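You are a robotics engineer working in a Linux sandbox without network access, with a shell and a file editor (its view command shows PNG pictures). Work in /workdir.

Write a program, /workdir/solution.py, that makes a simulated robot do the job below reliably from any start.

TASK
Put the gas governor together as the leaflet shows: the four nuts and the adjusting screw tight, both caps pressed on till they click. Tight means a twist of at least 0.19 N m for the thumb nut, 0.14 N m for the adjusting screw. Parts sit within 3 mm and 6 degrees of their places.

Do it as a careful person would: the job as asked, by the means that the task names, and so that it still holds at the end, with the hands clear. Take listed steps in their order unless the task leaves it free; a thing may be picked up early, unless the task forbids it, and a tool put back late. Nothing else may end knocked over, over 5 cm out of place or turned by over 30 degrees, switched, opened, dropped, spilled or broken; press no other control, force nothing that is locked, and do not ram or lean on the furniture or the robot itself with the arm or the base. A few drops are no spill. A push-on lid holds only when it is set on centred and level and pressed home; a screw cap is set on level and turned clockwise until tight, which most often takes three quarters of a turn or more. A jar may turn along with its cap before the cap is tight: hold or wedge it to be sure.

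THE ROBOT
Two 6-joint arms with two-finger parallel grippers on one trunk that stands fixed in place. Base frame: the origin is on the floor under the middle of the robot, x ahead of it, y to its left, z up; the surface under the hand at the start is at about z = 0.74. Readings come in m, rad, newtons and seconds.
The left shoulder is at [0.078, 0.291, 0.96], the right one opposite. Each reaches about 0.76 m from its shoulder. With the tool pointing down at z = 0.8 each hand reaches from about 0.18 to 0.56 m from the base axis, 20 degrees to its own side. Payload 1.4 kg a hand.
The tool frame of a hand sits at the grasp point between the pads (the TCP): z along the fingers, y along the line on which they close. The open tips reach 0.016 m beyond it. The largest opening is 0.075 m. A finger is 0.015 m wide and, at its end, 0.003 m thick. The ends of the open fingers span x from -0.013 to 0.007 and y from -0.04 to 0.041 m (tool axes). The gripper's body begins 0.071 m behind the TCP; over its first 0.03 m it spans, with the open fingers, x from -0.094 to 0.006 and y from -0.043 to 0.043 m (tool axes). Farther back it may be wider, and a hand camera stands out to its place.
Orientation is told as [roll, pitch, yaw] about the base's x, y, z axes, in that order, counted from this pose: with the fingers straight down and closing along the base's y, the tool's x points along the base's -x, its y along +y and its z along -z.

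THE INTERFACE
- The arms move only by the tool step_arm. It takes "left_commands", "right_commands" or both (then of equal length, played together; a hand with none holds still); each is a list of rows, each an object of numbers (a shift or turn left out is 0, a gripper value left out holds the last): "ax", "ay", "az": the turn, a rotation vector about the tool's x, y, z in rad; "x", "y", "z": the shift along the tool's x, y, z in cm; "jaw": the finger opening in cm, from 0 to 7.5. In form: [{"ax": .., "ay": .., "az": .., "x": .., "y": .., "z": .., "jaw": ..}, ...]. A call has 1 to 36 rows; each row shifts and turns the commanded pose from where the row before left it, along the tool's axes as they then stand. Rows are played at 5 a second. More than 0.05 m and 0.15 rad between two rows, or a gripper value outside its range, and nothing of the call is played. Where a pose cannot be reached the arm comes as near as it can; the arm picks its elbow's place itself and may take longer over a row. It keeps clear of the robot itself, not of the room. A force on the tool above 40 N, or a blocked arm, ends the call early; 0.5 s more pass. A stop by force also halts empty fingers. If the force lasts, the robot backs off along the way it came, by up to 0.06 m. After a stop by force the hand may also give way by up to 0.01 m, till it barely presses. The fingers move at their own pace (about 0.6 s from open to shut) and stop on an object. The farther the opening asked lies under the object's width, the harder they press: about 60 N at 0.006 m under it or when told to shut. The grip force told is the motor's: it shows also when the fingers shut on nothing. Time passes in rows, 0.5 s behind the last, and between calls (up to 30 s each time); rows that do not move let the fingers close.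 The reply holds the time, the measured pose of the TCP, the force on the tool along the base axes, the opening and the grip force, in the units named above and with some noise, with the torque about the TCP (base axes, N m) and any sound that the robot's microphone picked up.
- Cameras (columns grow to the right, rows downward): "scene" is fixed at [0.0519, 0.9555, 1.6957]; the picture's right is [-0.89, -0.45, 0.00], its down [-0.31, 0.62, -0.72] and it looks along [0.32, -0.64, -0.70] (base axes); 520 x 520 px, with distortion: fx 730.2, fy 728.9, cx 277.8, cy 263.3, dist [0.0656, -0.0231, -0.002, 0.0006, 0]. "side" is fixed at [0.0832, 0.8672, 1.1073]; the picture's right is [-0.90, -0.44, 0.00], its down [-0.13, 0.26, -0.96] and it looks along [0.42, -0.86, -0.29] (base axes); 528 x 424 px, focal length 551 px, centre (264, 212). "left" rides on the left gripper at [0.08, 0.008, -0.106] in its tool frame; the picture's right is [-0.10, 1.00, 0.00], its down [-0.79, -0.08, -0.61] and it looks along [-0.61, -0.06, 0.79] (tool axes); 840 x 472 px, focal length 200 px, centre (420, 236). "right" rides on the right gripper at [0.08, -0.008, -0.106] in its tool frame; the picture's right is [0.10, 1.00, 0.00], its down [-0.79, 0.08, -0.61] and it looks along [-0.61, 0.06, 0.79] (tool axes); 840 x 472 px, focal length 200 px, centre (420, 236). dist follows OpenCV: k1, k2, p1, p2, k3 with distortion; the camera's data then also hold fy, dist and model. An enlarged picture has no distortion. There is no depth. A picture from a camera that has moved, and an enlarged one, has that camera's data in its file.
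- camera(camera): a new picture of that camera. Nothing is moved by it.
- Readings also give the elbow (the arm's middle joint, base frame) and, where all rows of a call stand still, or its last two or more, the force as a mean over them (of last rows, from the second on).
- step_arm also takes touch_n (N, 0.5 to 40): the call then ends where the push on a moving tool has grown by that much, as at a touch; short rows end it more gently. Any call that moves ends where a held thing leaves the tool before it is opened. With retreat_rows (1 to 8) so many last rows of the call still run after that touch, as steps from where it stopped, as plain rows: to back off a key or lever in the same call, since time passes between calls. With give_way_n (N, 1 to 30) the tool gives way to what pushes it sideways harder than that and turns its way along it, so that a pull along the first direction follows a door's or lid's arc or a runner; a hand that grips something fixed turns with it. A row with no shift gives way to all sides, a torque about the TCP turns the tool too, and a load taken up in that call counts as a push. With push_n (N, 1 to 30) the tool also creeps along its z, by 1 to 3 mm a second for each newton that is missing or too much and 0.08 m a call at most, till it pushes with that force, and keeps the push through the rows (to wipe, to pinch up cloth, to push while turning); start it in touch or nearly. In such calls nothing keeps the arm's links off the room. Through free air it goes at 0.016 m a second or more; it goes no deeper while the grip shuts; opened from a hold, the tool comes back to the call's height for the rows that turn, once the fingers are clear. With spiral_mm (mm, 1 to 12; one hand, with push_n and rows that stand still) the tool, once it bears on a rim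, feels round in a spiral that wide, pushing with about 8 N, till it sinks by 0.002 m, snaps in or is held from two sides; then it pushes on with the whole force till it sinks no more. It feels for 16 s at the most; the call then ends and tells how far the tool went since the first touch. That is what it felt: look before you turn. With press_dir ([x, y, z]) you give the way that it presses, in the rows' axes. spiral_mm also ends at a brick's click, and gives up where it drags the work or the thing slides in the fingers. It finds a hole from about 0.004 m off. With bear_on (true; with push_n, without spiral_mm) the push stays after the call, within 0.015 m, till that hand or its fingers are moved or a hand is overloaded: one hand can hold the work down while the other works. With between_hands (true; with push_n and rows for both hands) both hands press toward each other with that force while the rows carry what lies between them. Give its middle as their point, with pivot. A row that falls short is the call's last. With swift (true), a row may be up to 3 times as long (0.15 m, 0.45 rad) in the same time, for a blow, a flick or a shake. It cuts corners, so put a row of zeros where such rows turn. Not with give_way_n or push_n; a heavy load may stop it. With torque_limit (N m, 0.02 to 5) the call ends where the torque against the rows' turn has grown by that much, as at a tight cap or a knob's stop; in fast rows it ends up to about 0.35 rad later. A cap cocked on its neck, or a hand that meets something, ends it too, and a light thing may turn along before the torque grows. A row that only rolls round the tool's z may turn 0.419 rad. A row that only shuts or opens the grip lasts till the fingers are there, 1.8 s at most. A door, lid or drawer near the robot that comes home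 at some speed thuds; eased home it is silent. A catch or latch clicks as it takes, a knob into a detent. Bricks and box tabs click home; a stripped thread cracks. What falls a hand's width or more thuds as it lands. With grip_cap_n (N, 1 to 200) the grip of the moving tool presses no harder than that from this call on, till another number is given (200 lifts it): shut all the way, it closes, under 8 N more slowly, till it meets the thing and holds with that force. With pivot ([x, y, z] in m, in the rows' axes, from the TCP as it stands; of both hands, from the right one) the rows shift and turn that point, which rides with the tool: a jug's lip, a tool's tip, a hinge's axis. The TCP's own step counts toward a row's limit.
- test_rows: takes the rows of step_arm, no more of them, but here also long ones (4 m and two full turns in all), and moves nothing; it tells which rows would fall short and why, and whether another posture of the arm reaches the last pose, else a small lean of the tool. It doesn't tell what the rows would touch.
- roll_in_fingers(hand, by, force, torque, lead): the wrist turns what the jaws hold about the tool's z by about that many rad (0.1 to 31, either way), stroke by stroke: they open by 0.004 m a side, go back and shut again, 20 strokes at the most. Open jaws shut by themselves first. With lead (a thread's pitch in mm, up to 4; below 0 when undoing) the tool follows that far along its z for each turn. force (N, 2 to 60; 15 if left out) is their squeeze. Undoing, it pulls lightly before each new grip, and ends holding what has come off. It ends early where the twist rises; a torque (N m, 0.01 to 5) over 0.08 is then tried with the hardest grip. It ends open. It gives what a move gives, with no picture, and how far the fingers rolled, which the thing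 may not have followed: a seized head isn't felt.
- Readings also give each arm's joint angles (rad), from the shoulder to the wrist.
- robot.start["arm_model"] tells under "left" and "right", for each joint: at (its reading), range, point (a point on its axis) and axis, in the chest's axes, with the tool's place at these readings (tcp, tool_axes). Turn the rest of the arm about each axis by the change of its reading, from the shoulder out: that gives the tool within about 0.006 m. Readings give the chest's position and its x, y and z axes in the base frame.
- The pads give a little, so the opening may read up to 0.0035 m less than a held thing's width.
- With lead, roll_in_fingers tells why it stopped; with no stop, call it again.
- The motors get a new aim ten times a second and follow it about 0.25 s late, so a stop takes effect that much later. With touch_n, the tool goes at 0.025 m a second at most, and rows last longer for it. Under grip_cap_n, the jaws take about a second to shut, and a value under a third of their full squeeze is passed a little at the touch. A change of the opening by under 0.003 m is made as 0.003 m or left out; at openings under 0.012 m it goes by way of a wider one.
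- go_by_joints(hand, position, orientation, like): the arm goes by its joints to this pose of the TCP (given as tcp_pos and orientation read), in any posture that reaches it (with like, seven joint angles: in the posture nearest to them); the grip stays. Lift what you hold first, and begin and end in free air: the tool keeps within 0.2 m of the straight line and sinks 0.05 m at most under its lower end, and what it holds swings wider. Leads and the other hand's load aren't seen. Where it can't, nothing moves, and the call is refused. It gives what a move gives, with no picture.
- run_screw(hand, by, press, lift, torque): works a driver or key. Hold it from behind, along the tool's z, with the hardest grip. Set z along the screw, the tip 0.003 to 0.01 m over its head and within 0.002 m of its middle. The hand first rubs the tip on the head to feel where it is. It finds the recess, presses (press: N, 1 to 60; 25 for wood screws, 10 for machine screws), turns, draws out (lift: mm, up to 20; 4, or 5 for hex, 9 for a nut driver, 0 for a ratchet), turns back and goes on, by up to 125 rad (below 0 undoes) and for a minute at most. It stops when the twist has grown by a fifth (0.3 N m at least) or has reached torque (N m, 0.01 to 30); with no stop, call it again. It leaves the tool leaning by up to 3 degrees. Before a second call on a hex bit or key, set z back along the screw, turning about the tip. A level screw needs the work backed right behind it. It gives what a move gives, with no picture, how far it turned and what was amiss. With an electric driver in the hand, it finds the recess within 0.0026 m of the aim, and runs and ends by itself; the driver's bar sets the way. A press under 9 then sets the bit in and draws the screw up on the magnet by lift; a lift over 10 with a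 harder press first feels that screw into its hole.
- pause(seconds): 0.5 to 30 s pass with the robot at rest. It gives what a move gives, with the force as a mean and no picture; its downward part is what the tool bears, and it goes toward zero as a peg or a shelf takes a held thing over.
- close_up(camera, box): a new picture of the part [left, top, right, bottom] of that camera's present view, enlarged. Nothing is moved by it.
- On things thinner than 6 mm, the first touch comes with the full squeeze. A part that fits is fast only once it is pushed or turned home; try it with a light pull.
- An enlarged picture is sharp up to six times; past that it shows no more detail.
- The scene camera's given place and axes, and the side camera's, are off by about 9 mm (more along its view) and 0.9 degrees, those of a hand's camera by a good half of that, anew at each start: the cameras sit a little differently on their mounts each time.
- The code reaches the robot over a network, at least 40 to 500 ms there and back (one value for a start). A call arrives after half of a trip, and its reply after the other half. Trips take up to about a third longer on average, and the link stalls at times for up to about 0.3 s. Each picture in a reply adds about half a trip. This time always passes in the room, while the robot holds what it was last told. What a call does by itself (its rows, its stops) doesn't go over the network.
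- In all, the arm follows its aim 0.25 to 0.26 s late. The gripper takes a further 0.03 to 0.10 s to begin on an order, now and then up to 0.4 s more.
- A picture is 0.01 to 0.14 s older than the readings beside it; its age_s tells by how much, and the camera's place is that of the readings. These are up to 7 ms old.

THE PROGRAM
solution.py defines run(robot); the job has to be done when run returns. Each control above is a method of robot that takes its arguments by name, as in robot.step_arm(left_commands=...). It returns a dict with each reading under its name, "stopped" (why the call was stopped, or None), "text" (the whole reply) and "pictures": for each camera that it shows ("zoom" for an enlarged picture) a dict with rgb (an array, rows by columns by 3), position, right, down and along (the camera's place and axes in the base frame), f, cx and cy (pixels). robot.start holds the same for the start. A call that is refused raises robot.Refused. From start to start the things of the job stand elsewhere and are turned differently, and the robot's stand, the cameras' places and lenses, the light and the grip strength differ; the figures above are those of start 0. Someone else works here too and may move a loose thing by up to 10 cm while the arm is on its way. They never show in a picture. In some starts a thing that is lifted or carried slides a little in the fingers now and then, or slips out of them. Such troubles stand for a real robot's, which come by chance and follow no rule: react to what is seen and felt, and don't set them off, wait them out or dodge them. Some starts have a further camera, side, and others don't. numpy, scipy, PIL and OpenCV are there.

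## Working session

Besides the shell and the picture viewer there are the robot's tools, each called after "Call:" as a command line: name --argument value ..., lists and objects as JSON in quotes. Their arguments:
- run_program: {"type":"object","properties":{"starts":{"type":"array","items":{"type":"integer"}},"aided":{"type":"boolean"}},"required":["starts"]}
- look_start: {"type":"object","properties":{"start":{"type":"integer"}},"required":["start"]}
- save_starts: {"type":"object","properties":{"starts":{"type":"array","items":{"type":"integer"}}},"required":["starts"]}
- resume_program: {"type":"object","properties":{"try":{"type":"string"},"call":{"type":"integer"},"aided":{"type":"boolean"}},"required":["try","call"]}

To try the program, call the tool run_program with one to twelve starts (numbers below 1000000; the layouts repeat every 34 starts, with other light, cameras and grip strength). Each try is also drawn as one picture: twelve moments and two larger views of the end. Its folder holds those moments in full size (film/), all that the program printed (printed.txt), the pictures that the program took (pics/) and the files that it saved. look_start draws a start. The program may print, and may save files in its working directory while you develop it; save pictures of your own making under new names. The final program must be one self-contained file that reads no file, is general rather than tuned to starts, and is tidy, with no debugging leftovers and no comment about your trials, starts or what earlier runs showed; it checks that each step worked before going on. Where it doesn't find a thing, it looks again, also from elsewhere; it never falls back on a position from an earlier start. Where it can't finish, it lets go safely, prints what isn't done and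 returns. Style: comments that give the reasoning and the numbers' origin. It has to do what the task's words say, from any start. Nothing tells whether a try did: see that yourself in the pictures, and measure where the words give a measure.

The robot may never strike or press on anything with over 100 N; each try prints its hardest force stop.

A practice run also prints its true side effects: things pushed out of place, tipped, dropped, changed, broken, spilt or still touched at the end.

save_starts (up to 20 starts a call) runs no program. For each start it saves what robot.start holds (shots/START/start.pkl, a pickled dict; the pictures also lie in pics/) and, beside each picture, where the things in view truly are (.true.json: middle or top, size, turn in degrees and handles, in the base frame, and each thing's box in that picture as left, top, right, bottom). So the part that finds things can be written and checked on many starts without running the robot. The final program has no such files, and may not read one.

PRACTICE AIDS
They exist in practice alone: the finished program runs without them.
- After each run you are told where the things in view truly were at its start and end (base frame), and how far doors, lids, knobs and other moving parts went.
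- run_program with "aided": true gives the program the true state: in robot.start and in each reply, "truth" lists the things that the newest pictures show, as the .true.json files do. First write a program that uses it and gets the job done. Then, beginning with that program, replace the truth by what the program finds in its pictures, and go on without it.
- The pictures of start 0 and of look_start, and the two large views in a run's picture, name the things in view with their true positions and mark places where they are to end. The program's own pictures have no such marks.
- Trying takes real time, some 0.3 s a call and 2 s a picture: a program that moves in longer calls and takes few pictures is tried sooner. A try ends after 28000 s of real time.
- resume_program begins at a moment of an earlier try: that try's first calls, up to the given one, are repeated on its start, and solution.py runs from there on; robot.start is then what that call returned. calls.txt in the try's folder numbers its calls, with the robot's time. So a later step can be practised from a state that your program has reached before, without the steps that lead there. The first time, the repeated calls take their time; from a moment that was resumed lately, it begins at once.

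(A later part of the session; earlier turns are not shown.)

```bash
cd /workdir; cat src/40_arm.py
```

```text
# ---------------------------------------------------------------- the arms
# Link lengths and joint ranges are those of robot.start['arm_model']. The angles used here are the
# same for both arms: bearing, shoulder, elbow, wrist pitch, wrist yaw and roll.

SHOULDER = (20.0, 960.0)  # out from the arm's upright axis, and height
UPPER_ARM, FOREARM, FOREARM_RISE, WRIST = 264.0, 252.2, 0.2402, 74.0
HAND = np.array([44.0, 0.0, 166.3])  # from the wrist's centre to the TCP, in the tool frame
LOWEST = np.array([-1.6, -1.536, FOREARM_RISE + 0.08, -1.536, -1.536, -2.059])
HIGHEST = np.array([1.6, 2.059, 3.054, 1.536, 1.536, 2.059])
USUAL = np.array([0.0, 0.5, 1.6, 1.0, 0.0, 0.0])


def forward(angles, base):
    bearing, shoulder, elbow, pitch, yaw, roll = angles
    slope, hang = shoulder + elbow - math.pi / 2 - FOREARM_RISE, shoulder + elbow + pitch - math.pi
    out = SHOULDER[0] + UPPER_ARM * math.sin(shoulder) + FOREARM * math.cos(slope) - WRIST * math.sin(hang)
    z = SHOULDER[1] + UPPER_ARM * math.cos(shoulder) - FOREARM * math.sin(slope) - WRIST * math.cos(hang)
    axes = about_z(bearing) @ rotation([0, hang, 0]) @ rotation([yaw, 0, 0]) @ pointing_down(roll)
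    return Pose(axes @ HAND + [base[0] + out * math.cos(bearing), base[1] + out * math.sin(bearing), z], axes)


def inverse(pose, base):
    """The angles for a pose. Beyond reach the elbow comes out overstretched, below its range."""
    x, y, z = pose.t - pose.R @ HAND - [*base, 0]
    bearing = math.atan2(y, x)
    axes = about_z(-bearing) @ pose.R
    hang = math.atan2(-axes[0, 2], -axes[2, 2])
    out, up = math.hypot(x, y) + WRIST * math.sin(hang) - SHOULDER[0], z + WRIST * math.cos(hang) - SHOULDER[1]
    cosine = (out ** 2 + up ** 2 - UPPER_ARM ** 2 - FOREARM ** 2) / (2 * UPPER_ARM * FOREARM)
    bend = math.acos(max(cosine, -1)) if cosine < 1 else 1 - cosine
    shoulder = math.atan2(out, up) - math.atan2(FOREARM * math.sin(bend), UPPER_ARM + FOREARM * math.cos(bend))
    elbow = bend + FOREARM_RISE
    return np.array([bearing, shoulder, elbow, hang + math.pi - shoulder - elbow,
                     math.asin(np.clip(axes[1, 2], -1, 1)), math.atan2(-axes[1, 0], axes[1, 1])])


class Link:
    """The robot and its latest reply."""

    def __init__(self, robot):
        self.robot, self.reply, self.rested = robot, robot.start, True

    def call(self, control, **arguments):
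        self.reply = getattr(self.robot, control)(**arguments)
        self.rested = control == 'pause'
        return self.reply

    def rest(self):
        """Pictures are a little older than the readings, so the two agree only once the arms are still."""
        if not self.rested:
            self.call('pause', seconds=0.5)


class Arm:
    """One arm. `read` is the tool's frame by the motors, `pose` the same with what the camera has
    taught about their error. All moves are given in the corrected terms."""

    # The error has an offset and a gain for each joint, a shift, and a turn of the camera about the
    # TCP. These are their likely sizes: the task tells of 2 to 6 degrees, most of it in the wrist.
    DOUBT = np.r_[0.012, 0.015, 0.015, 0.05, 0.04, 0.07, [0.012] * 6, [12.0] * 3, [0.007] * 3]

    def __init__(self, link, name):
        self.link, self.name = link, name
        self.side = 1 if name == 'left' else -1
        self.base = np.array([60.0, 300.0 * self.side])
        picture = link.robot.start['pictures'][name]
        axes = orthonormal([picture['right'], picture['down'], picture['along']]).T
        self.mount = self.read.inv() @ Pose(1000 * np.array(picture['position']), axes)
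        self.lens = {key: picture[key] for key in ('f', 'cx', 'cy')}
        self.error = np.zeros(len(self.DOUBT))
        self.held = None  # the thing in the fingers
        self.grip = None  # its pose in the tool frame

    # readings

    def reading(self, key):
        return np.array(self.link.reply[f'{self.name}_{key}'])

    @property
    def read(self):
        roll, pitch, yaw = self.reading('orientation')
        turn = about_z(yaw) @ rotation([0, pitch, 0]) @ rotation([roll, 0, 0])
        return Pose(1000 * self.reading('tcp_pos'), turn @ pointing_down(0))

    @property
    def opening(self):
        return 1000 * float(self.reading('opening'))

    @property
    def pose(self):
        return self.corrected(self.read, self.error)

    # kinematics

    def corrected(self, read, error):
        angles = inverse(read, self.base)
        true = forward(angles + error[:6] + error[6:12] * (angles - USUAL), self.base)
        return (true @ forward(angles, self.base).inv() @ read).moved(error[12:15])

    def camera(self, read, error):
        return self.corrected(read, error) @ Pose(R=rotation(error[15:])) @ self.mount

    def angles(self, pose):
        """What the motors read when the tool truly has this pose."""
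        true = inverse(pose.moved(-self.error[12:15]), self.base)
        return USUAL + (true - USUAL - self.error[:6]) / (1 + self.error[6:12])

    def as_read(self, pose):
        return forward(self.angles(pose), self.base)

    def margin(self, pose):
        """How far (rad) the joints stay from their limits; negative if the pose is out of reach."""
        angles = self.angles(pose)
        return min((angles - LOWEST).min(), (HIGHEST - angles).min())

    def bearing(self, point):
        return math.atan2(point[1] - self.base[1], point[0] - self.base[0])

    def distance(self, point):
        return math.hypot(point[0] - self.base[0], point[1] - self.base[1])

    def drawn_in(self, pose):
        """The pose, brought as much nearer to the arm's base as it takes to reach it."""
        inward = 4 * unit([*(self.base - pose.t[:2]), 0])
        while self.distance(pose.t) > 280:
            angles = self.angles(pose)
            if angles[2] > LOWEST[2] + 0.02 and angles[3] < HIGHEST[3] - 0.01:
                break
            pose = pose.moved(inward)
        return pose

    # moves

    def play(self, steps, opening=None, **options):
        """Runs through poses in turn, a row for each. A number among them is an opening for the jaws."""
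        rows, last = [], self.read
        for step in steps:
            if isinstance(step, Pose):
                change, last = last.inv() @ step, step
                rows.append(dict(zip(('x', 'y', 'z', 'ax', 'ay', 'az'),
                                     map(float, [*change.t / 10, *rotvec(change.R)]))))
            else:
                rows.append({'jaw': float(step) / 10})
        if opening is not None:
            rows[0]['jaw'] = float(np.clip(opening, 0, 75)) / 10
        for first in range(0, len(rows), 36):
            reply = self.link.call('step_arm', **{f'{self.name}_commands': rows[first:first + 36]}, **options)
            if reply['stopped']:
                break
        return reply

    def line(self, pose, stride=30.0, **options):
        """Moves straight to a pose by at most `stride` mm a row. The tool turns as it would if the
        joints went evenly, which takes the roll the way round that its range allows."""
        start, first, last = self.read, inverse(self.read, self.base), self.angles(pose)
        shift = forward(last, self.base).t - start.t
        # The three pitch joints turn the tool by their sum; a row may turn 0.15 rad.
        change = last - first
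        turn = math.hypot(abs(change[0]) + abs(change[5]), abs(change[1:4].sum()) + abs(change[4]))
        n = max(1, math.ceil(np.linalg.norm(shift) / stride), math.ceil(turn / 0.14), math.ceil(abs(change[2]) / 0.15))
        return self.play([Pose(start.t + shift * k / n, forward(first + change * k / n, self.base).R)
                          for k in range(1, n + 1)], **options)

    def settle(self, pose, within=0.5, **options):
        """The soft joints stop short by some mm, so the rest of the way is asked for again."""
        for _ in range(4):
            reply = self.line(pose, **options)
            miss = self.pose.inv() @ pose
            if reply['stopped'] or np.linalg.norm(miss.t) < within and np.linalg.norm(rotvec(miss.R)) < within / 60:
                break
        return reply

    def jaws(self, opening, **options):
        return self.play([opening], **options)

    # pictures

    def look(self, point=None, span=None):
        """A picture from the hand's camera: all of it, or enlarged to show `span` mm round a point."""
        self.link.rest()
        camera = self.camera(self.read, self.error)
        if point is None:
            picture = self.link.robot.camera(camera=self.name)['pictures'][self.name]
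        else:
            seen = camera.inv() @ point
            depth = max(seen[2], 30.0)
            middle = np.array([self.lens['cx'], self.lens['cy']])
            zoom = np.clip(middle[1] * depth / (self.lens['f'] * span), 1.1, 6.0)
            half = np.floor(middle / zoom)
            centre = np.round(np.clip(seen[:2] / depth * self.lens['f'] + middle, half, 2 * middle - half))
            box = [int(v) for v in (*(centre - half), *(centre + half))]
            picture = self.link.robot.close_up(camera=self.name, box=box)['pictures']['zoom']
        return View(picture, camera, [(Gripper(self.opening), self.pose)])

    def aimed(self, place, target, twist=0.0):
        """The tool's pose with its camera at `place` and a free view of `target`. The fingers begin 31
        degrees off the tool's z, so the tool leans until the target is at most 22 degrees off it."""
        sight = unit(target - place)
        bearing = self.bearing(place)
        axes = pointing_down(bearing + np.clip(wrap(math.atan2(sight[1], sight[0]) + twist - bearing), -1.7, 1.7))
        axes = rotation(unit(np.cross(-UP, sight)) * max(0.0, math.acos(-sight[2]) - 0.38)) @ axes
        return Pose(place - axes @ self.mount.t, axes)

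    def calibrate_mount(self):
        """The camera sits some 5 mm off its given place. The outline of the fingers tells where."""
        for opening in (50, 65, 35):
            self.jaws(opening)
            view = self.look(self.pose @ [0, 0, -5], 45)
            view.blockers = []
            fit = locate(view, Gripper(self.opening).outline(), self.pose, 16, [6, 6, 6, 0.01, 0.002, 0.01],
                         ranges=np.arange(0.91, 1.1, 0.015), keep=3)
            if fit.support > 0.6:
                self.mount = fit.pose.inv() @ view.camera
                return
        raise Trouble(f'the {self.name} camera does not show its fingers')

    def calibrate(self, sightings, landmark, fixed):
        """Fits the error to sightings (reading, pose in the camera's frame) of a thing that stands level
        on the bench. Its place is fitted too unless it is `fixed`, and is returned."""
        def place(x):
            return landmark if fixed else standing(landmark.t[:2] + 100 * x[-3:-1], landmark.yaw + x[-1])

        def misses(x):
            rows = [x]
            for read, seen in sightings:
                miss = self.camera(read, x[:-3] * self.DOUBT).inv() @ place(x) @ seen.inv()
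                rows.append(np.r_[miss.t / 0.9, rotvec(miss.R) / 0.003])  # the play of the joints
            return np.concatenate(rows)
        x = least_squares(misses, np.r_[self.error / self.DOUBT, 0, 0, 0], method='lm', ftol=1e-3).x
        self.error = x[:-3] * self.DOUBT
        return place(x), abs(misses(x)[len(x):]).reshape(-1, 6).max(1)
```

```bash
cd /workdir; cat src/50_bench.py src/60_handling.py
```

```text
# ---------------------------------------------------------------- what stands on the bench

class Thing:
    def __init__(self, name, pose=None):
        self.name, self.shape, self.pose = name, SHAPES[name], pose

    @property
    def posts(self):
        posts = np.array(self.shape.posts, float)
        return np.insert(self.pose @ posts[:, [0, 1, 3]], 2, posts[:, 2], 1)


def clearance(points, things):
    """The least room that points have beside or above things; negative where they are in one."""
    if not things:
        return 1000.0
    posts = np.vstack([thing.posts for thing in things])
    low, high = points.min(0), points.max(0)
    posts = posts[np.all(abs(posts[:, :2] - (low + high)[:2] / 2) < (high - low)[:2] / 2 + posts[:, 2:3] + 40, 1)]
    points = points[points[:, 2] < posts[:, 3].max(initial=0) + 40]
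    beside = np.hypot(points[:, :1] - posts[:, 0], points[:, 1:2] - posts[:, 1]) - posts[:, 2]
    return np.maximum(beside, points[:, 2:] - posts[:, 3]).min(initial=40.0)


def mat_tone(tones):
    """The mat's tone in a picture: it is the only green thing, with a green excess of 0.13 to 0.25."""
    green = (tones[..., 0] > 0.07) & (tones[..., 0] < 0.45) & (abs(tones[..., 1] + 0.03) < 0.25)
    return np.median(tones[green], 0) if green.any() else np.array([0.18, 0.0, 4.7])


def is_mat(tones, mat):
    """Grey things lack all of the mat's green excess, so the line is drawn half way. Shadows keep it."""
    off = tones - mat
    return (np.hypot(off[..., 0], 0.6 * off[..., 1]) < 0.45 * mat[0]) & (off[..., 2] > -1.0) & (off[..., 2] < 0.5)


class Plan:
    """The bench from above. Seen from several sides, only a thing's own footprint never shows mat."""

    CELL = 2.0
    POINTS = np.moveaxis(np.mgrid[41:900:CELL, -759:760:CELL, TABLE:TABLE + 1], 0, -1)[:, :, 0]

    def __init__(self, views):
        seen, bare = np.zeros((2, *self.POINTS.shape[:2]))
        for view in views:
            pixels = view.project(self.POINTS).astype(np.float32)
            hand = view.covered(*[pose @ block for gripper, pose in view.blockers for block in gripper.blocks()])
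            hand = cv2.dilate(hand.astype(np.uint8), np.ones((7, 7), np.uint8))
            offset = self.POINTS - view.camera.t
            steep = -offset[..., 2] / np.linalg.norm(offset, axis=2)
            shown = (view.within(pixels, 1) & (offset @ view.camera.R[:, 2] > 50) & (steep > 0.45)
                     & (cv2.remap(hand, pixels, None, cv2.INTER_NEAREST) == 0))
            tones = cv2.remap(view.tones, pixels, None, cv2.INTER_LINEAR)
            weight = shown * steep ** 5  # an error in the camera's angle tells most in a flat view
            seen += weight
            bare += weight * is_mat(tones, mat_tone(tones[shown]))
        labels, _ = ndimage.label(bare > 0.4 * seen)
        mat = labels == np.bincount(labels.ravel(), labels.ravel() > 0).argmax()
        self.covered = self.opened(~mat, 3)

    @classmethod
    def depth(cls, mask):
        """How far each cell lies inside the mask."""
        return cls.CELL * cv2.distanceTransform(mask.astype(np.uint8), cv2.DIST_L2, cv2.DIST_MASK_PRECISE)

    @classmethod
    def opened(cls, mask, radius):
        """What a disc can sweep inside the mask."""
        return mask & (cls.depth(cls.depth(mask) <= radius) <= radius + cls.CELL)

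    @classmethod
    def cells(cls, points):
        index = np.round((np.asarray(points)[..., :2] - cls.POINTS[0, 0, :2]) / cls.CELL).astype(int)
        return tuple(np.moveaxis(np.clip(index, 0, np.array(cls.POINTS.shape[:2]) - 1), -1, 0))

    @classmethod
    def under(cls, things, margin):
        mask = np.zeros(cls.POINTS.shape[:2], np.uint8)
        for x, y, radius, _ in (post for thing in things for post in thing.posts):
            cv2.circle(mask, tuple(int(i) for i in cls.cells([x, y]))[::-1], round((radius + margin) / cls.CELL), 1, -1)
        return mask > 0

    def islands(self, known, radius, least):
        """Middles of the covered patches, other than `known` things, that are too narrow for a disc of
        this radius, measure `least` mm2 or more, and have mat round most of their rim."""
        left = self.opened(self.covered & ~self.under(known, 7), 3)
        labels, _ = ndimage.label(self.opened(left & ~self.opened(left, radius), 3))
        found = []
        for label, box in enumerate(ndimage.find_objects(labels), 1):
            box = tuple(slice(max(0, side.start - 4), side.stop + 4) for side in box)
            patch = labels[box] == label
            rim = ndimage.binary_dilation(patch, iterations=3) & ~ndimage.binary_dilation(patch)
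            if patch.sum() * self.CELL ** 2 >= least and self.covered[box][rim].mean() < 0.35:
                found.append(self.POINTS[box][patch].mean(0))
        return found


class Bench:
    """The things of the job, and the room round them. A thing that has to be looked for has no pose."""

    def __init__(self):
        self.things = [Thing(name) for name in SHAPES for _ in range(4 if name == 'thumb nut' else 1)]
        self.on_mat = self.unblocked = np.full(Plan.POINTS.shape[:2], 100.0)

    def chart(self, plan, bases):
        """Notes how far each cell is from the mat's bounds, and from what stands on it: leaflet, bins, strays."""
        known = plan.under(self.others(), 7)
        labels, _ = ndimage.label(plan.covered & ~plan.opened(plan.covered & ~known, 25))
        mat = ~plan.covered | known | np.isin(labels, np.setdiff1d(labels[known], 0))

        def hull(cells):
            corners = cv2.convexHull(np.array(cells, np.int32)[:, ::-1].copy())
            return cv2.fillConvexPoly(np.zeros(mat.shape, np.uint8), corners, 1) > 0
        # Between the bench's edge and the robot there is only air.
        air = hull(np.vstack([np.argwhere(mat), np.transpose(plan.cells(bases))])) & ~hull(np.argwhere(mat))
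        blocked = plan.opened(~(mat | air), 6)
        self.on_mat, self.unblocked = plan.depth(mat), plan.depth(~blocked) - plan.depth(blocked)

    def room(self, points):
        """The least room to the furniture. The bins are 120 mm high; the leaflet is higher but leans back."""
        return (self.unblocked[Plan.cells(points)] + 0.45 * np.maximum(points[:, 2] - TABLE - 130, 0)).min()

    def others(self, *things):
        return [thing for thing in self.things if thing.pose and thing not in things]

    def missing(self):
        return [thing for thing in self.things if not thing.pose]

    def ceiling(self, but=None):
        return TABLE + 16 + max([0] + [thing.shape.height for thing in self.things if thing is not but])


# ---------------------------------------------------------------- picking up and setting down

class Lost(Trouble):
    """A thing is not where it was thought to be."""


# For each part: its width where it is gripped, the height of the fingertips over its foot, and the
# squeeze (N). The tips stay just above any shoulder, and high enough to clear the governor.
HOLDS = {
    'body': (6.0, 50.0, 200), 'filter ring': (36.0, 25.0, 25), 'valve spindle': (8.0, 35.5, 40),
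    'diaphragm': (26.8, 5.0, 3), 'spring': (24.0, 22.0, 25), 'spring button': (26.0, 5.5, 25),
    'cover': (36.0, 36.0, 200), 'thumb nut': (24.0, 4.0, 30), 'adjusting screw': (24.0, 13.5, 30),
    'dust cap': (43.0, 11.0, 25), 'test point cap': (15.0, 7.0, 25),
}
SOFT = ['diaphragm']
BEAM = 172.0  # the beam that carries the arms ends just short of this x
TILTS = np.radians([0, 12, 22, 30, 37, 43, 48])  # beyond the last one the camera meets the bench


class Grasp:
    def __init__(self, arm, thing, at, heading, tilt, gap):
        width, tip, self.squeeze = HOLDS[thing.name]
        self.arm, self.thing, self.tilt, self.opening = arm, thing, tilt, width + 2 * gap
        self.rise = thing.shape.height - tip + 14
        # The part's axis crosses the pads 5 mm behind their tips, whose lower corner is at `tip`.
        axes = pointing_down(heading, tilt)
        spot = thing.pose @ [*at, tip + 5 * math.cos(tilt) + 6 * math.sin(tilt)]
        self.grip = Pose(spot - axes @ [0, 0, Gripper.TIP - 5], axes).inv() @ thing.pose
        self.score = None

    @property
    def pose(self):
        return self.thing.pose @ self.grip.inv()


class Handler:
    def __init__(self, robot):
        self.link = Link(robot)
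        self.arms = [Arm(self.link, 'left'), Arm(self.link, 'right')]
        self.bench = Bench()
        self.reserved = []  # stand-ins for places that have to stay free
        self.active = None

    # moving about

    def other(self, arm):
        return self.arms[arm is self.arms[0]]

    def move(self, arm, pose, **options):
        if arm.line(pose, **options)['stopped']:
            raise Trouble(f'the {arm.name} arm met something on its way')

    def above(self, arm, pose, ceiling=None):
        """The pose lifted until the fingers and their load clear everything on the bench."""
        lowest = (pose @ [0, 0, Gripper.TIP])[2] - 5
        if arm.held:
            load = pose @ arm.grip
            lowest = min(lowest, load.t[2] - arm.held.shape.radius * math.sin(load.lean))
        return arm.drawn_in(pose.raised(max(0.0, (ceiling or self.bench.ceiling(arm.held)) - lowest)))

    def travel(self, arm, goal, opening=None):
        """Goes up, across and down, after getting the other arm out of the way."""
        if self.active not in (None, arm):
            self.park(self.active)
        self.active = arm
        for pose in self.above(arm, arm.pose), self.above(arm, goal), goal:
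            step = arm.pose.inv() @ pose
            if np.linalg.norm(step.t) > 4 or np.linalg.norm(rotvec(step.R)) > 0.03:
                self.move(arm, pose, opening=opening)
                opening = None
        if opening is not None:
            arm.jaws(opening)

    def park(self, arm):
        self.active = None
        self.travel(arm, Pose([250, 430 * arm.side, 950], pointing_down(0.6 * arm.side)))
        self.active = None

    def room(self, arm, pose, opening, rise, things):
        """The least room that the hand has at a pose and on its way there from above (mm), and the
        least margin of the joints (rad)."""
        hover = pose.raised(rise)
        margin = min(arm.margin(pose), arm.margin(hover))
        if margin < 0.015:
            return -100.0, margin
        hull = Gripper(opening).hull()
        points, top = pose @ hull, self.above(arm, hover)
        path = np.vstack([points, hover.moved((top.t - hover.t) / 2) @ hull, hover @ hull])
        camera = points[hull[:, 0] > 40]
        return min(clearance(path, things), camera[:, 2].min() - TABLE, points[:, 0].min() - BEAM,
                   self.bench.room(points)), margin

    def grasps(self, thing, arms, tilts, things):
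        """All ways to take a thing that leave the hand 3 mm of room, the best first."""
        found = []
        for arm in arms:
            if thing.name == 'body':
                # It hangs level from a stud only if the jaws close along the line to its middle.
                ways = [(stud, thing.pose.yaw + math.atan2(stud[1], stud[0]) + side * math.pi / 2 + slack)
                        for stud in STUDS for side in (1, -1) for slack in (0, -0.2, 0.2)]
            else:
                ways = [((0, 0), arm.bearing(thing.pose.t) + turn) for turn in np.radians(np.arange(-105, 106, 15))]
            for at, heading in ways:
                roll = abs(wrap(heading - arm.bearing(thing.pose.t)))
                for tilt in tilts if arm.distance(thing.pose.t) < 740 else ():
                    grasp = Grasp(arm, thing, at, heading, tilt, 6.0)
                    room, margin = self.room(arm, grasp.pose, grasp.opening, grasp.rise, things)
                    if room > 3:
                        grasp.score = min(room, 14) + 50 * min(margin, 0.12) - 12 * tilt - 1.5 * roll
                        found.append(grasp)
        return sorted(found, key=lambda grasp: -grasp.score)

    # seeing

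    def observe(self, arm, thing, reach=20.0):
        """Measures a standing thing afresh. Its height is left free, as the arm is a few mm off in that too."""
        shape = thing.shape
        view = arm.look(thing.pose @ [0, 0, shape.height / 2], math.hypot(shape.radius, shape.height / 2) + reach / 2)
        others = [(other.shape, other.pose) for other in self.bench.others(thing, arm.held)]
        if arm.held and arm.held is not thing:
            others.append((arm.held.shape, arm.pose @ arm.grip))
        fit = locate(view, shape, standing(thing.pose.t, thing.pose.yaw, thing.pose.t[2]), reach,
                     [5, 5, 2, 0.006, 0.006, 0.1 if shape.symmetry else 1e-4], others,
                     yaws=(-0.05, 0, 0.05) if shape.symmetry else (0,), ranges=(0.975, 1, 1.025), level=True)
        log('observe', thing.name, fit, fit.pose.t - thing.pose.t, view, [(shape, fit.pose, others)])
        if fit.support < 0.45:
            raise Lost(f'the {thing.name} is not where it was')
        moved = np.linalg.norm(fit.pose.t - thing.pose.t)
        thing.pose = Pose(fit.pose.t, about_z(fit.pose.yaw))
        return moved

    def inspect(self, arm):
        """Measures how the held thing lies in the fingers."""
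        thing, shape = arm.held, arm.held.shape
        self.link.rest()
        if not -3 < HOLDS[thing.name][0] - arm.opening < max(3.5, 0.35 * HOLDS[thing.name][0]):
            arm.held = None
            raise Lost(f'the {thing.name} is not in the fingers')
        expected = arm.pose @ arm.grip
        if thing.name in SOFT:
            shape = shape.squashed(unit(arm.grip.R[1] * [1, 1, 0]), min(1.0, (arm.opening + 0.2) / HOLDS[thing.name][0]))
        view = arm.look(expected @ [0, 0, shape.height / 2], math.hypot(shape.radius, shape.height / 2) + 3)
        fit = locate(view, shape, expected, 7, [2, 2, 1.5, 0.03, 0.03, 0.1 if shape.symmetry else 1e-4],
                     yaws=(-0.05, 0, 0.05) if shape.symmetry else (0,), ranges=(0.98, 1, 1.02))
        seen = arm.pose.inv() @ fit.pose
        log('inspect', thing.name, fit, np.r_[seen.t - arm.grip.t, np.degrees(rotvec(seen.R @ arm.grip.R.T))], view,
            [(shape, fit.pose)])
        if fit.support < 0.4:
            raise Trouble(f'the {thing.name} has shifted in the fingers')
        arm.grip = seen

    # taking and leaving

    def pick(self, grasp):
        arm, thing = grasp.arm, grasp.thing
        self.travel(arm, grasp.pose.raised(grasp.rise), grasp.opening)
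        if self.observe(arm, thing) > 12:
            raise Lost(f'the {thing.name} has moved')
        arm.settle(grasp.pose.raised(grasp.rise - 8), 0.8)
        self.observe(arm, thing, 6)
        if arm.settle(grasp.pose, 0.8, stride=4, touch_n=10)['stopped']:
            self.move(arm, arm.pose.raised(grasp.rise))
            raise Lost(f'the fingers met something at the {thing.name}')
        arm.jaws(0, grip_cap_n=grasp.squeeze)
        rd(arm, 'shut')
        arm.held, arm.grip = thing, arm.pose.inv() @ thing.pose
        self.move(arm, arm.pose.raised(12), stride=4)
        self.inspect(arm)

    def release(self, arm, gap=4.0):
        """Opens a little and draws the fingers straight up, clear of the thing."""
        thing, (width, tip, _) = arm.held, HOLDS[arm.held.name]
        thing.pose, arm.held = arm.pose @ arm.grip, None
        arm.jaws(max(width + 2 * gap, 15))
        self.move(arm, arm.drawn_in(arm.pose.raised(thing.shape.height - tip + 14)), stride=8)

    def lower(self, arm, pose, force):
        """Sinks slowly toward a pose until something bears `force`. Returns how far above it the tool ends."""
        arm.line(pose, stride=1.5, touch_n=force)
        rd(arm, 'lower')
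        return arm.pose.t[2] - pose.t[2]

    def set_down(self, arm, place):
        thing = arm.held
        self.travel(arm, (place @ arm.grip.inv()).raised(12))
        self.inspect(arm)
        arm.settle((place @ arm.grip.inv()).raised(7), 1.5)
        self.lower(arm, (place @ arm.grip.inv()).raised(-8), 9 if thing.name == 'body' else 4)
        self.release(arm)
        thing.pose = standing(thing.pose.t, thing.pose.yaw)
        self.observe(arm, thing)

    def free_place(self, arm, grip, thing, takers):
        """Where `arm`, with this grip, can set a thing down so that one of `takers` gets it from above."""
        things = self.bench.others(thing) + self.reserved
        posts = np.vstack([other.posts for other in things])
        spots = np.mgrid[260:560:15, -560:560:15].reshape(2, -1).T.astype(float)
        free = (np.linalg.norm(spots[:, None] - posts[:, :2], axis=2) - posts[:, 2]).min(1) - thing.shape.radius
        free = np.minimum(free, self.bench.on_mat[Plan.cells(spots)] - thing.shape.radius)
        reach = np.min([abs(np.linalg.norm(spots - taker.base, axis=1) - 360) for taker in takers], 0)
        way = np.linalg.norm(spots - thing.pose.t[:2], axis=1)
        cost = np.maximum(45 - free, 0) * 4 + np.maximum(reach - 70, 0) * 3 + 0.2 * way
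        width, tip, _ = HOLDS[thing.name]
        for spot in spots[np.argsort(cost + 1e6 * (free < 18))][:150]:
            for turn in (0, 0.4, -0.4, 0.8, -0.8, 1.3, -1.3):
                place = standing(spot, arm.bearing(spot) + turn - heading_of(grip.inv()))
                if self.room(arm, place @ grip.inv(), width + 8, thing.shape.height - tip + 14, things)[0] > 7:
                    return place
        raise Trouble(f'there is no room to set the {thing.name} down')

    def shift(self, thing, takers):
        """Brings a thing to a free place where one of `takers` can take it from straight above."""
        grasps = self.grasps(thing, self.arms, TILTS, self.bench.others(thing))
        if not grasps:
            raise Trouble(f'the {thing.name} is out of reach')
        self.pick(grasps[0])
        arm = grasps[0].arm
        self.set_down(arm, self.free_place(arm, arm.grip, thing, takers))

    def fetch(self, thing, takers):
        """Returns the one of `takers` that then holds the thing from straight above."""
        for _ in range(3):
            grasps = self.grasps(thing, takers, TILTS[:1], self.bench.others(thing))
            if grasps:
                self.pick(grasps[0])
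                return grasps[0].arm
            self.shift(thing, takers)
        raise Trouble(f'the {thing.name} could not be brought within reach')
```

```bash
cd /workdir; cat src/70_survey.py dev/dbg.py dev/e9.py dev/build.py dev/q2.py
```

```text
# ---------------------------------------------------------------- finding the things

# Survey poses: the TCP's distance from the arm's base, its height, the tool's tilt, and bearings
# (outward is positive). The near ring sees the bench's front edge, the far one stays above the leaflet.
SCAN = [(280, 965, 0.0, (0.5, -0.15, -0.8)), (445, 1030, 0.35, (-0.75, -0.2, 0.35))]
# Calibration views of the body: the camera's distance from the arm's base, bearing, height and twist.
# They differ in every joint, so that the joints' errors can be told apart.
SIGHTS = [(210, 0, 1040, 0), (290, 0.35, 1000, 0.8), (290, -0.3, 990, -0.8), (230, -0.7, 1000, 0.8),
          (300, -0.7, 1010, -0.8), (280, -0.4, 980, 0)]
FREE = [40, 40, 40, 0.1, 0.1, 0.1]  # sigmas of a fit that leaves the whole pose open
COLOURS = {'body': 'grey', 'filter ring': 'grey', 'valve spindle': 'yellow', 'diaphragm': 'grey', 'spring': 'yellow',
           'spring button': 'grey', 'cover': 'grey', 'thumb nut': 'yellow', 'adjusting screw': 'yellow',
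           'dust cap': 'blue', 'test point cap': 'red'}


def nipple_first(view, body, pose):
    """The body's outline is the same from both ends, but for the brass nipple (or its red cap)."""
    around = [[NIPPLE[0] + 2 * math.cos(a), 2 * math.sin(a), z] for a in range(6) for z in (47, 50, 53)]
    ends = pose, pose @ Pose(R=about_z(math.pi))
    tones = view.tones
    warmth = []
    for end in ends:
        pixels = view.project(end @ around)
        open_to_view = view.unhidden(end @ [[*NIPPLE, NIPPLE_TOP + 8]], [(body.shape, end)] + view.blockers)
        u, v = pixels[view.within(pixels)].astype(int).T
        warmth.append(tones[v, u, 1].mean() - mat_tone(tones)[1] if len(u) and open_to_view[0] else 0.1)
    say('warmth', np.array(warmth))
    return ends[np.argmax(warmth)], abs(warmth[0] - warmth[1])


class Surveyor(Handler):
    def scan(self, swerve=0.0):
        """Takes each arm through the survey poses, and yields it with its view."""
        for arm in sorted(self.arms, key=lambda arm: arm is not self.active):
            for distance, height, tilt, bearings in SCAN:
                for bearing in arm.side * (np.array(bearings) + swerve):
                    place = arm.base + distance * np.array([math.cos(bearing), math.sin(bearing)])
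                    self.travel(arm, Pose([*place, height], pointing_down(bearing, tilt)), 75)
                    yield arm, arm.look()

    def spot_body(self, body, swerve):
        """The first arm that sees the body, and where. Before calibration that may be 50 mm off."""
        for arm, view in self.scan(swerve):
            for spot in Plan([view]).islands([], 100, 4000):
                if np.linalg.norm(spot[:2] - view.camera.t[:2]) < 1.1 * (view.camera.t[2] - TABLE):
                    close = arm.look(spot + 20 * UP, 135)
                    fit = locate(close, body.shape, standing(spot), 50, FREE, yaws=np.radians(np.arange(0, 180, 5)),
                                 ranges=np.arange(0.84, 1.17, 0.04), keep=4)
                    fit = refine(close, body.shape, fit.pose, FREE, reach=3)
                    log('spot', 'body', fit, spot, close, [(body.shape, fit.pose)])
                    if fit.support > 0.55:
                        return arm, close.camera.inv() @ fit.pose
        raise Lost('the body is nowhere to be seen')

    def calibrate_arm(self, arm, body, sightings):
        """Looks at the body from all round. The first arm comes with a sighting and settles where the
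        body stands; the second one is fitted to that."""
        fixed, votes = not sightings, 0.0
        for distance, bearing, height, twist in SIGHTS:
            place = arm.base + distance * np.array([math.cos(bearing), arm.side * math.sin(bearing)])
            middle = body.pose @ [0, 0, 30]
            pose = arm.drawn_in(arm.aimed(np.array([*place, height]), middle, twist))
            if arm.margin(pose) < 0:
                continue
            self.travel(arm, pose, 75)
            doubt = 1.0 if len(sightings) < 2 else 0.4
            view = arm.look(middle, 75 + 55 * doubt)
            fit = locate(view, body.shape, body.pose, 70 * doubt, FREE, keep=3,
                         yaws=np.arange(-0.2, 0.21, 0.05 / doubt) * doubt, ranges=1 + np.arange(-5, 6) * 0.03 * doubt)
            fit = refine(view, body.shape, fit.pose, FREE, reach=3)
            log('calibrate', arm.name, fit, fit.pose.t - body.pose.t)
            if fit.support > 0.5:
                before = arm.error
                sighting = arm.read, view.camera.inv() @ fit.pose
                pose, misfit = arm.calibrate(sightings + [sighting], body.pose, fixed)
                if misfit.max() > 6:  # in units of the joints' play
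                    arm.error = before
                    say('misfit', misfit)
                    continue
                body.pose = pose
                sightings.append(sighting)
                end, sureness = nipple_first(view, body, fit.pose)
                votes += sureness if end is fit.pose else -sureness
        if len(sightings) < 4:
            raise Lost('the body has moved')
        return votes

    def calibrate(self, body):
        """The readings are some degrees off; the body, being large and angular, shows by how much."""
        for arm in self.arms:
            self.park(arm)
            arm.calibrate_mount()
        for swerve in (0, 0.25, -0.2):
            try:
                first, seen = self.spot_body(body, swerve)
                rough = first.camera(first.read, first.error) @ seen
                sightings = [(first.read, seen)]
                body.pose = first.calibrate(sightings, standing(rough.t, rough.yaw), False)[0]
                votes = self.calibrate_arm(first, body, sightings)
                votes += self.calibrate_arm(self.other(first), body, [])
            except Lost:
                continue
            say('votes', votes)
            body.pose = body.pose @ Pose(R=about_z(0 if votes > 0 else math.pi))
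            return
        raise Trouble('the body was not found')

    def face(self, spot, radius):
        """An arm whose camera has a near, steep and free view of a spot."""
        arm = self.active
        if arm:
            camera = arm.camera(arm.read, arm.error)
            around = spot + [[x, y, z] for x in (-radius, radius) for y in (-radius, radius) for z in (0, radius)]
            seen = camera.inv() @ around
            if (np.linalg.norm(spot[:2] - camera.t[:2]) < 190 and camera.t[2] < TABLE + 280
                    and np.all(abs(seen[:, :2]) < seen[:, 2:] * [1.3, 1.1]) and np.all(seen[:, 1] < -0.13 * seen[:, 2])):
                return arm
        arm = min(self.arms, key=lambda arm: arm.distance(spot))
        place = spot + 95 * unit([*(arm.base - spot[:2]), 0]) + 255 * UP
        place[0] = max(place[0], BEAM + 60)
        pose = arm.drawn_in(arm.aimed(place, spot))
        self.travel(arm, arm.drawn_in(arm.aimed(pose @ arm.mount.t, spot)), 75)
        return arm

    def examine(self, spot, things, radius):
        """Tells which of these things, if any, stands at a spot, and notes its pose."""
        arm = self.face(spot, radius)
        view = arm.look(spot + 0.4 * radius * UP, 1.4 * radius + 15)
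        others = [(other.shape, other.pose) for other in self.bench.others()]
        SHOTS.append(dict(spot=spot,radius=radius,rgb=view.rgb,f=view.f,c=view.centre+.5,cam=(view.camera.t,view.camera.R),tool=(arm.pose.t,arm.pose.R),opening=arm.opening))
        found = []
        for thing in {thing.name: thing for thing in things}.values():
            shape = thing.shape
            fit = locate(view, shape, standing(spot), 0.4 * radius + 10, [8, 8, 2.5, 0.008, 0.008, 0.1 if shape.symmetry else 1e-4], others,
                         yaws=np.arange(0, min(shape.symmetry, math.pi) + 1e-3, 0.08), ranges=(0.96, 0.98, 1, 1.02, 1.04), level=True)
            found.append((fit.support, thing, fit))
        support, thing, fit = max(found, key=lambda item: item[0])
        log('examine', thing.name, fit, np.r_[fit.pose.t, sorted([item[0] for item in found])[-2:]], view, [(thing.shape, fit.pose)])
        if support > 0.5:
            pose = nipple_first(view, thing, fit.pose)[0] if thing.name == 'body' else fit.pose
            thing.pose = standing(pose.t, pose.yaw)

    def survey(self, swerve=0.0):
        """Maps the bench, forgets things that have left their places, and looks for all that are missing."""
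        plan = Plan([view for _, view in self.scan(swerve)])
        for thing in self.bench.others():
            near = np.linalg.norm(plan.POINTS - thing.pose.t, axis=2) < 0.6 * thing.shape.radius
            if plan.covered[near].mean() < 0.3:
                thing.pose = None
        for large, disc, least, radius in ((True, 90, 4000, 75), (False, 30, 50, 25)):
            spots = [spot for spot in plan.islands(self.bench.others(), disc, least)
                     if spot[0] > BEAM and min(arm.distance(spot) for arm in self.arms) < 730]
            # Across the bench from the hand that is out; the next workplace begins at y = 570.
            for spot in sorted(spots, key=lambda spot: (abs(spot[1]) > 570, -spot[1] * self.active.side)):
                wanted = [thing for thing in self.bench.missing() if (thing.shape.radius > 40) == large]
                if wanted:
                    self.examine(spot, wanted, radius)
        self.bench.chart(plan, np.array([arm.base for arm in self.arms]))
import pickle as _pk, time as _time, os as _os
from PIL import Image as _Im
np.set_printoptions(precision=2,suppress=True,linewidth=170,floatmode='fixed')
NAMES={'governor body':'body','governor cover':'cover'}
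def truths(reply):
    T={}
    for t in reply['truth']:
        T.setdefault(NAMES.get(t['name'],t['name']),[]).append(standing(np.array(t['centre'][:2])*1000,math.radians(t['yaw']),t['foot_top_z'][0]*1000))
    return T
def overlay(view,items):
    im=view.rgb.copy()
    for shape,pose,*others in items:
        pts,_=view.visible_edges(shape,pose,others[0] if others else ())
        for u,w in view.project(pose@pts):
            if abs(u)<3000 and abs(w)<3000: cv2.circle(im,(int(round(u*8)),int(round(w*8))),9,(255,0,255),-1,cv2.LINE_AA,3)
    return im
_N=[0];_LOG=[None]
def say(*a):
    if _LOG[0] is None: _LOG[0]=open('log.txt','w',buffering=1)
    print(*a,file=_LOG[0])
def log(tag,name,fit,delta,view=None,items=()):
    _N[0]+=1
    say('#%d'%_N[0],tag,name,'%.2f/%d'%(fit.support,fit.shown),delta)
    if view is not None:
        _os.makedirs('dbg',exist_ok=True)
        _Im.fromarray(overlay(view,items)).save('dbg/%03d.jpg'%_N[0],quality=85)
def rd(a,tag=''):
    r=a.link.reply;t=r['text'];i=t.lower().find('sound')
    say('t%.0f'%r['time_s'],a.name[0],tag,'p',a.pose.t,'F',a.reading('wrist_force'),'M',a.reading('moment'),'w%.1f g%.0f'%(a.opening,a.reading('grasp_force')),(r['stopped'] or '')[:90],t[i:i+100] if i>=0 else '')
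_call=Link.call
def _logged(self,control,**a):
    r=_call(self,control,**a)
    for l in r['text'].split('\n'):
        if not l.startswith(('time_s','left','right','chest','stopped')) and l.strip(): say('  >> t%.0f'%r['time_s'],l[:200])
    return r
Link.call=_logged
SHOTS=[]
def all_truth(robot):
    seen={}
    for t in robot.start.get('truth',[]): seen[(t['name'],tuple(t['centre']))]=t
    return seen
def run(robot):
    t0=_time.time();H=Surveyor(robot);body=H.bench.things[0]
    try:
        H.calibrate(body);say('calibrated',H.link.reply['time_s']);H.survey();say('surveyed',H.link.reply['time_s'])
    finally:
        T=[(NAMES.get(t['name'],t['name']),np.array(t['centre'][:2])*1000,t['yaw']) for t in robot.start['truth']]
        _pk.dump(dict(shots=SHOTS,truth=T,things=[(t.name,t.pose and (t.pose.t,t.pose.R)) for t in H.bench.things],maps=(H.bench.on_mat.astype('f2'),H.bench.unblocked.astype('f2')),
            arms={a.name:(a.mount.t,a.mount.R,a.error,a.lens) for a in H.arms}),open('data.pkl','wb'))
    out=[]
    for t in H.bench.things:
        c=[(np.linalg.norm(p-t.pose.t[:2]),y) for n,p,y in T if n==t.name and t.pose]
        out.append('%.0f'%min(c)[0]+('/%.0f'%math.degrees(wrap(t.pose.yaw-math.radians(min(c)[1]),t.shape.symmetry)) if t.shape.symmetry else '') if c else '?' if t.pose else 'MISSING '+t.name)
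    say('RESULT',' '.join(out),'t',H.link.reply['time_s'],'real',round(_time.time()-t0))
"""python3 dev/build.py [exp.py]: joins src/*.py (and an experiment) into solution.py"""
import glob,sys
txt=''.join(open(f).read() for f in sorted(glob.glob('/workdir/src/[0-9]*.py')))
open('/workdir/dev/sol.py','w').write(txt)
for f in sys.argv[1:]: txt+='\n'+open(f).read()
open('/workdir/solution.py','w').write(txt)
from sol import *
import pickle,glob,sys
from PIL import Image
sys.path.insert(0,'/workdir/tools');from dump import sheet
np.set_printoptions(precision=2,suppress=True,linewidth=170)
def load(path,calibrated=True):
    D=pickle.load(open(path,'rb'));arms={}
    for n,(t,R,e,lens) in D['arms'].items():
        a=Arm.__new__(Arm);a.name=n;a.side=1 if n=='left' else -1;a.base=np.array([60.,300.*a.side]);a.mount=Pose(t,R);a.error=e if calibrated else 0*e;a.lens=lens;a.held=None;arms[n]=a
    V=[]
    for n,t,R,op,pic in D['shots']:
        a=arms[n];rd=Pose(t,R);V.append(View(pic,a.camera(rd,a.error),[(Gripper(op),a.corrected(rd,a.error))]))
    T=[(t['name'].replace('governor ',''),standing(np.array(t['centre'][:2])*1000,math.radians(t['yaw']))) for t in D['truth'].values() if t['name'].replace('governor ','') in SHAPES]
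    return arms,V,T
if __name__=='__main__':
    ims=[]
    for f in sorted(glob.glob('/workdir/runs/025_*/data.pkl')):
        arms,V,T=load(f)
        ims+=[cv2.resize(V[i].rgb,(500,281),interpolation=cv2.INTER_AREA) for i in (1,4,9)]
    sheet(ims,'/workdir/view/a.png',3)
```

```bash
cd /workdir; cat dev/e6.py dev/e7.py; cat tools/mont.py tools/dump.py; cat dev/resume.py
```

```text
SEATS={'filter ring':(12,38+1),'valve spindle':(12,45),'diaphragm':(46,70),'spring':(60,65.5),'spring button':(93,98),'cover':(48,108)}
def stub(robot):
    H=Handler(robot);T=truths(robot.start);body=T['body'][0]
    for a in H.arms: H.park(a)
    for a in H.arms:
        a.calibrate_mount();a.jaws(75);calib(a,body,True,False);H.park(a)
    for n,ps in T.items():
        if n in SHAPES: H.bench.things+=[Thing(n,standing(p.t,p.yaw)) for p in ps]
    return H
def tr(H,name):
    r=H.link.robot.camera(camera='scene');r2=H.link.robot.camera(camera=H.active.name)
    seen={str(t):t for t in r['truth']+r2['truth']}
    for t in seen.values():
        if name in t['name']: say('   truth',t['name'],t['centre'],t['yaw'],t['tilt'],t['foot_top_z'])
def hover_over(H,arm,gov,at,z,heading):
    th=arm.held
    def tool(z):
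        yaw=heading-heading_of(arm.grip.inv())
        if th.shape.symmetry: yaw=yaw+wrap(gov.pose.yaw-yaw,th.shape.symmetry)
        return Pose(gov.pose@[*at,z],about_z(yaw))@arm.grip.inv()
    say('margin',arm.margin(tool(z+8)))
    H.travel(arm,tool(z+8));H.inspect(arm)
    for i in range(3):
        try: m=H.observe(arm,gov,6)
        except Lost: say('not seen');m=0
        arm.settle(tool(z+4))
        if m<.6: break
    return tool
def mount(H,gov,name,arms):
    th=[t for t in H.bench.things if t.name==name][0];seat,entry=SEATS[name]
    arm=fetch(H,th,arms)
    tool=hover_over(H,arm,gov,(0,0),entry,arm.bearing(gov.pose.t))
    short=H.lower(arm,tool(seat+(3 if name=='filter ring' else -2)),5);say(name,'ends at',(gov.pose.inv()@arm.pose@arm.grip).t)
    H.release(arm,3)
    H.bench.things.remove(th)
    v=arm.look(th.pose@[0,0,th.shape.height/2],th.shape.radius+25);others=[(gov.shape,gov.pose)]
    f=locate(v,th.shape,Pose(gov.pose@[0,0,seat],about_z(th.pose.yaw)),5,[2,2,2,.03,.03,.02 if th.shape.symmetry else 1e-4],others,ranges=(.98,1,1.02))
    log('seated',name,f,(gov.pose.inv()@f.pose).t,v,[(th.shape,f.pose,others)])
    gov.shape=gov.shape.plus(th.shape,(0,0,seat));tr(H,name)

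def dump(H,tag):
    st=dict(arms=[(a.mount.t.tolist(),a.mount.R.tolist(),a.error.tolist()) for a in H.arms],things=[(t.name,t.pose.t.tolist(),t.pose.R.tolist()) for t in H.bench.things],lens=[a.lens for a in H.arms],active=H.active and H.active.name)
    open('state_%s.txt'%tag,'w').write(repr(st));say('dump',tag,H.link.reply['time_s'])
def run(robot):
    H=stub(robot);gov=[t for t in H.bench.things if t.name=='body'][0];L,R=H.arms
    for name in SEATS:
        mount(H,gov,name,[L]);dump(H,name.replace(' ','_'))
def restore(robot):
    H=Handler.__new__(Handler);H.link=Link(robot);H.bench=Bench();H.reserved=[];H.arms=[]
    for name,(t,R,e),lens in zip(('left','right'),STATE['arms'],STATE['lens']):
        a=Arm.__new__(Arm);a.link,a.name,a.side=H.link,name,1 if name=='left' else -1
        a.base=np.array([60.,300.*a.side]);a.mount=Pose(t,R);a.error=np.array(e);a.lens=lens;a.held=a.grip=None;H.arms.append(a)
    H.active={'left':H.arms[0],'right':H.arms[1],None:None}[STATE['active']]
    H.bench.things=[Thing(n,Pose(t,R)) for n,t,R in STATE['things']]
    H.link.call('pause',seconds=.5)
    return H
def named(H,name): return [t for t in H.bench.things if t.name==name][0]
def snap(v,name): _os.makedirs('dbg',exist_ok=True);_Im.fromarray(v.rgb).save('dbg/%s.jpg'%name,quality=88)

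def rebuild(H):
    gov=named(H,'body')
    for n,(seat,_) in SEATS.items():
        if not any(t.name==n for t in H.bench.things): gov.shape=gov.shape.plus(SHAPES[n],(0,0,seat))
    return gov

def fetch(H,th,arms):
    for i in range(3):
        try: return H.fetch(th,arms)
        except Lost as e:
            say('LOST',e)
            T=truths(dict(truth=H.link.robot.camera(camera='scene')['truth']+H.link.robot.camera(camera=H.active.name)['truth']))
            p=min(T[th.name],key=lambda p:np.linalg.norm(p.t-th.pose.t));th.pose=standing(p.t,p.yaw)
def swing(H,arm,tip,opening,things):
    hs=arm.bearing(tip)+np.radians(np.arange(-120,121,3));hull=Gripper(opening).hull()
    best=run_=[]
    for h in hs:
        p=Pose(tip+[0,0,Gripper.TIP],pointing_down(h))
        ok=arm.margin(p)>.03 and clearance(p@hull,things)>3.5 and (p@hull)[:,0].min()>172
        run_=run_+[h] if ok else []
        best=max(best,run_,key=len)
    return best[-1],best[0]
def rel(H,name,gov,at):
    T=truths(H.link.robot.camera(camera=H.active.name));p=min(T[name],key=lambda p:np.linalg.norm(p.t-gov.pose@[*at,60]));c=T['cover'][0]
    return '%s z%.0f rel %.0f cover %s %.0f'%(name,p.t[2]-740,math.degrees(wrap(p.yaw-c.yaw)),c.t[:2],math.degrees(c.yaw))
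def screw(H,arm,gov,name,at,entry,tipz,lead,calls,fw,bk,shut):
    th=named(H,name);w=HOLDS[name][0]
    cover=Thing('cover',gov.pose.raised(48))
    first,last=swing(H,arm,gov.pose@[*at,tipz],w+9,[cover]);say('swing',math.degrees(first-last))
    fetch(H,th,[arm])
    tool=hover_over(H,arm,gov,at,entry,first)
    H.lower(arm,tool(entry-18),5);z0=(gov.pose.inv()@arm.pose@arm.grip).t;say(name,'ends at',z0,rel(H,name,gov,at))
    arm.held=None;H.bench.things.remove(th);turned=0
    if lead: tipz=z0[2]+14
    def at_(h): return Pose(gov.pose@[*at,tipz-lead*turned/6.283+Gripper.TIP],pointing_down(h))
    arm.jaws(w+8,grip_cap_n=18);arm.settle(at_(first),.8)
    for c in range(calls):
        f=[arm.as_read(at_(h)) for h in np.linspace(first,last,math.ceil((first-last)/fw)+1)[1:]]
        b=[arm.as_read(at_(h)) for h in np.linspace(last,first,math.ceil((first-last)/bk)+1)[1:]]
        one=[shut]+f+[f[-1],w+8]+b+[b[-1]];n=36//len(one)
        t=H.link.reply['time_s'];t0=_time.time();r=arm.play(one*n,swift=True);turned+=n*(first-last)
        say(c,n,'%.1fs real %.1f'%(r['time_s']-t,_time.time()-t0),'turned %.0f'%math.degrees(turned),at_(first).t-arm.pose.t,r['stopped'],rel(H,name,gov,at))
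    return at_,first,last

def sound(r): t=r['text'];i=t.lower().find('sound');return t[i:i+100] if i>=0 else [l for l in t.split('\n') if 'click' in l]
def run(robot):
    H=restore(robot);arm=H.arms[0];gov=rebuild(H)
    gov.shape=gov.shape.plus(SHAPES['thumb nut'],(*STUDS[0],54)).plus(SHAPES['adjusting screw'],(0,0,108))
    H.observe(arm,gov,8)
    arm.jaws(33);arm.line(arm.pose.raised(30))
    for name,at,entry,hd in (('test point cap',NIPPLE,54,gov.pose.yaw),('dust cap',(0,0),133,arm.bearing(gov.pose.t))):
        HOLDS[name]=HOLDS[name][:2]+(10,)
        th=named(H,name);fetch(H,th,[arm])
        tool=hover_over(H,arm,gov,at,entry,hd)
        H.lower(arm,tool(entry-30),4);say(name,'ends at',(gov.pose.inv()@arm.pose@arm.grip).t,rel(H,name,gov,at),sound(H.link.reply))
        say(H.link.reply['text'][-400:]);H.release(arm,3);H.bench.things.remove(th);say(rel(H,name,gov,at));snap(arm.look(th.pose@[0,0,10],40),name[:4]+'0')
        top=(gov.pose.inv()@th.pose).t[2]+th.shape.height
        arm.jaws(0,grip_cap_n=10)
        def press(z): return Pose(gov.pose@[*at,z+16],pointing_down(hd))
        arm.settle(press(top+4));dump(H,name[:4])
        for f in (4,8,12,16,20,25,30):
            r=arm.line(press(top-30),stride=1.5,touch_n=f);say(f,(gov.pose.inv()@arm.pose).t-[0,0,16],arm.reading('wrist_force'),(r['stopped'] or '')[:50],sound(r),rel(H,name,gov,at))
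            if sound(r): say(r['text'][-300:],[k for k in r if k not in robot.start]);break
        arm.line(press(top+25));snap(arm.look(th.pose@[0,0,10],40),name[:4]+'1')
import sys
from PIL import Image, ImageDraw
def mont(files,out,cols=3,w=None,label=True):
    ims=[Image.open(f).convert('RGB') for f in files]
    if w: ims=[i.resize((w,int(i.height*w/i.width)),Image.LANCZOS) for i in ims]
    W=max(i.width for i in ims);H=max(i.height for i in ims)
    rows=(len(ims)+cols-1)//cols
    M=Image.new('RGB',(W*cols,H*rows))
    for k,i in enumerate(ims):
        if label: ImageDraw.Draw(i).text((3,3),'/'.join(files[k].split('/')[-3:]),fill=(255,255,0))
        M.paste(i,((k%cols)*W,(k//cols)*H))
    M.save(out)
if __name__=='__main__':
    mont(sys.argv[4:],sys.argv[1],int(sys.argv[2]),int(sys.argv[3]) or None)
import sys,pickle,numpy as np
from PIL import Image,ImageDraw
def sheet(ims,out,cols=2,w=None,labels=None):
    ims=[Image.fromarray(np.asarray(i)) if not isinstance(i,Image.Image) else i for i in ims]
    if w: ims=[i.resize((w,int(i.height*w/i.width)),Image.LANCZOS) for i in ims]
    W=max(i.width for i in ims);H=max(i.height for i in ims)
    rows=(len(ims)+cols-1)//cols
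    M=Image.new('RGB',(W*cols,H*rows))
    for k,i in enumerate(ims):
        i=i.convert('RGB')
        ImageDraw.Draw(i).text((3,3),str(labels[k] if labels else k),fill=(255,0,255))
        M.paste(i,((k%cols)*W,(k//cols)*H))
    M.save(out)
"""python3 dev/resume.py RUN TAG : writes dev/_state.py, prints the call number"""
import sys,re
run,tag=sys.argv[1:3]
st=open(f'/workdir/runs/{run}/state_{tag}.txt').read()
t=[float(l.split()[2]) for l in open(f'/workdir/runs/{run}/log.txt') if l.startswith('dump '+tag+' ')][-1]
calls=[l.split() for l in open(f'/workdir/runs/{run}/calls.txt') if re.match(r'\s*\d+ ',l)]
print([c for c in calls if abs(float(c[1])-t)<1.5],t)
open('/workdir/dev/_state.py','w').write('STATE='+st+'\n')
```

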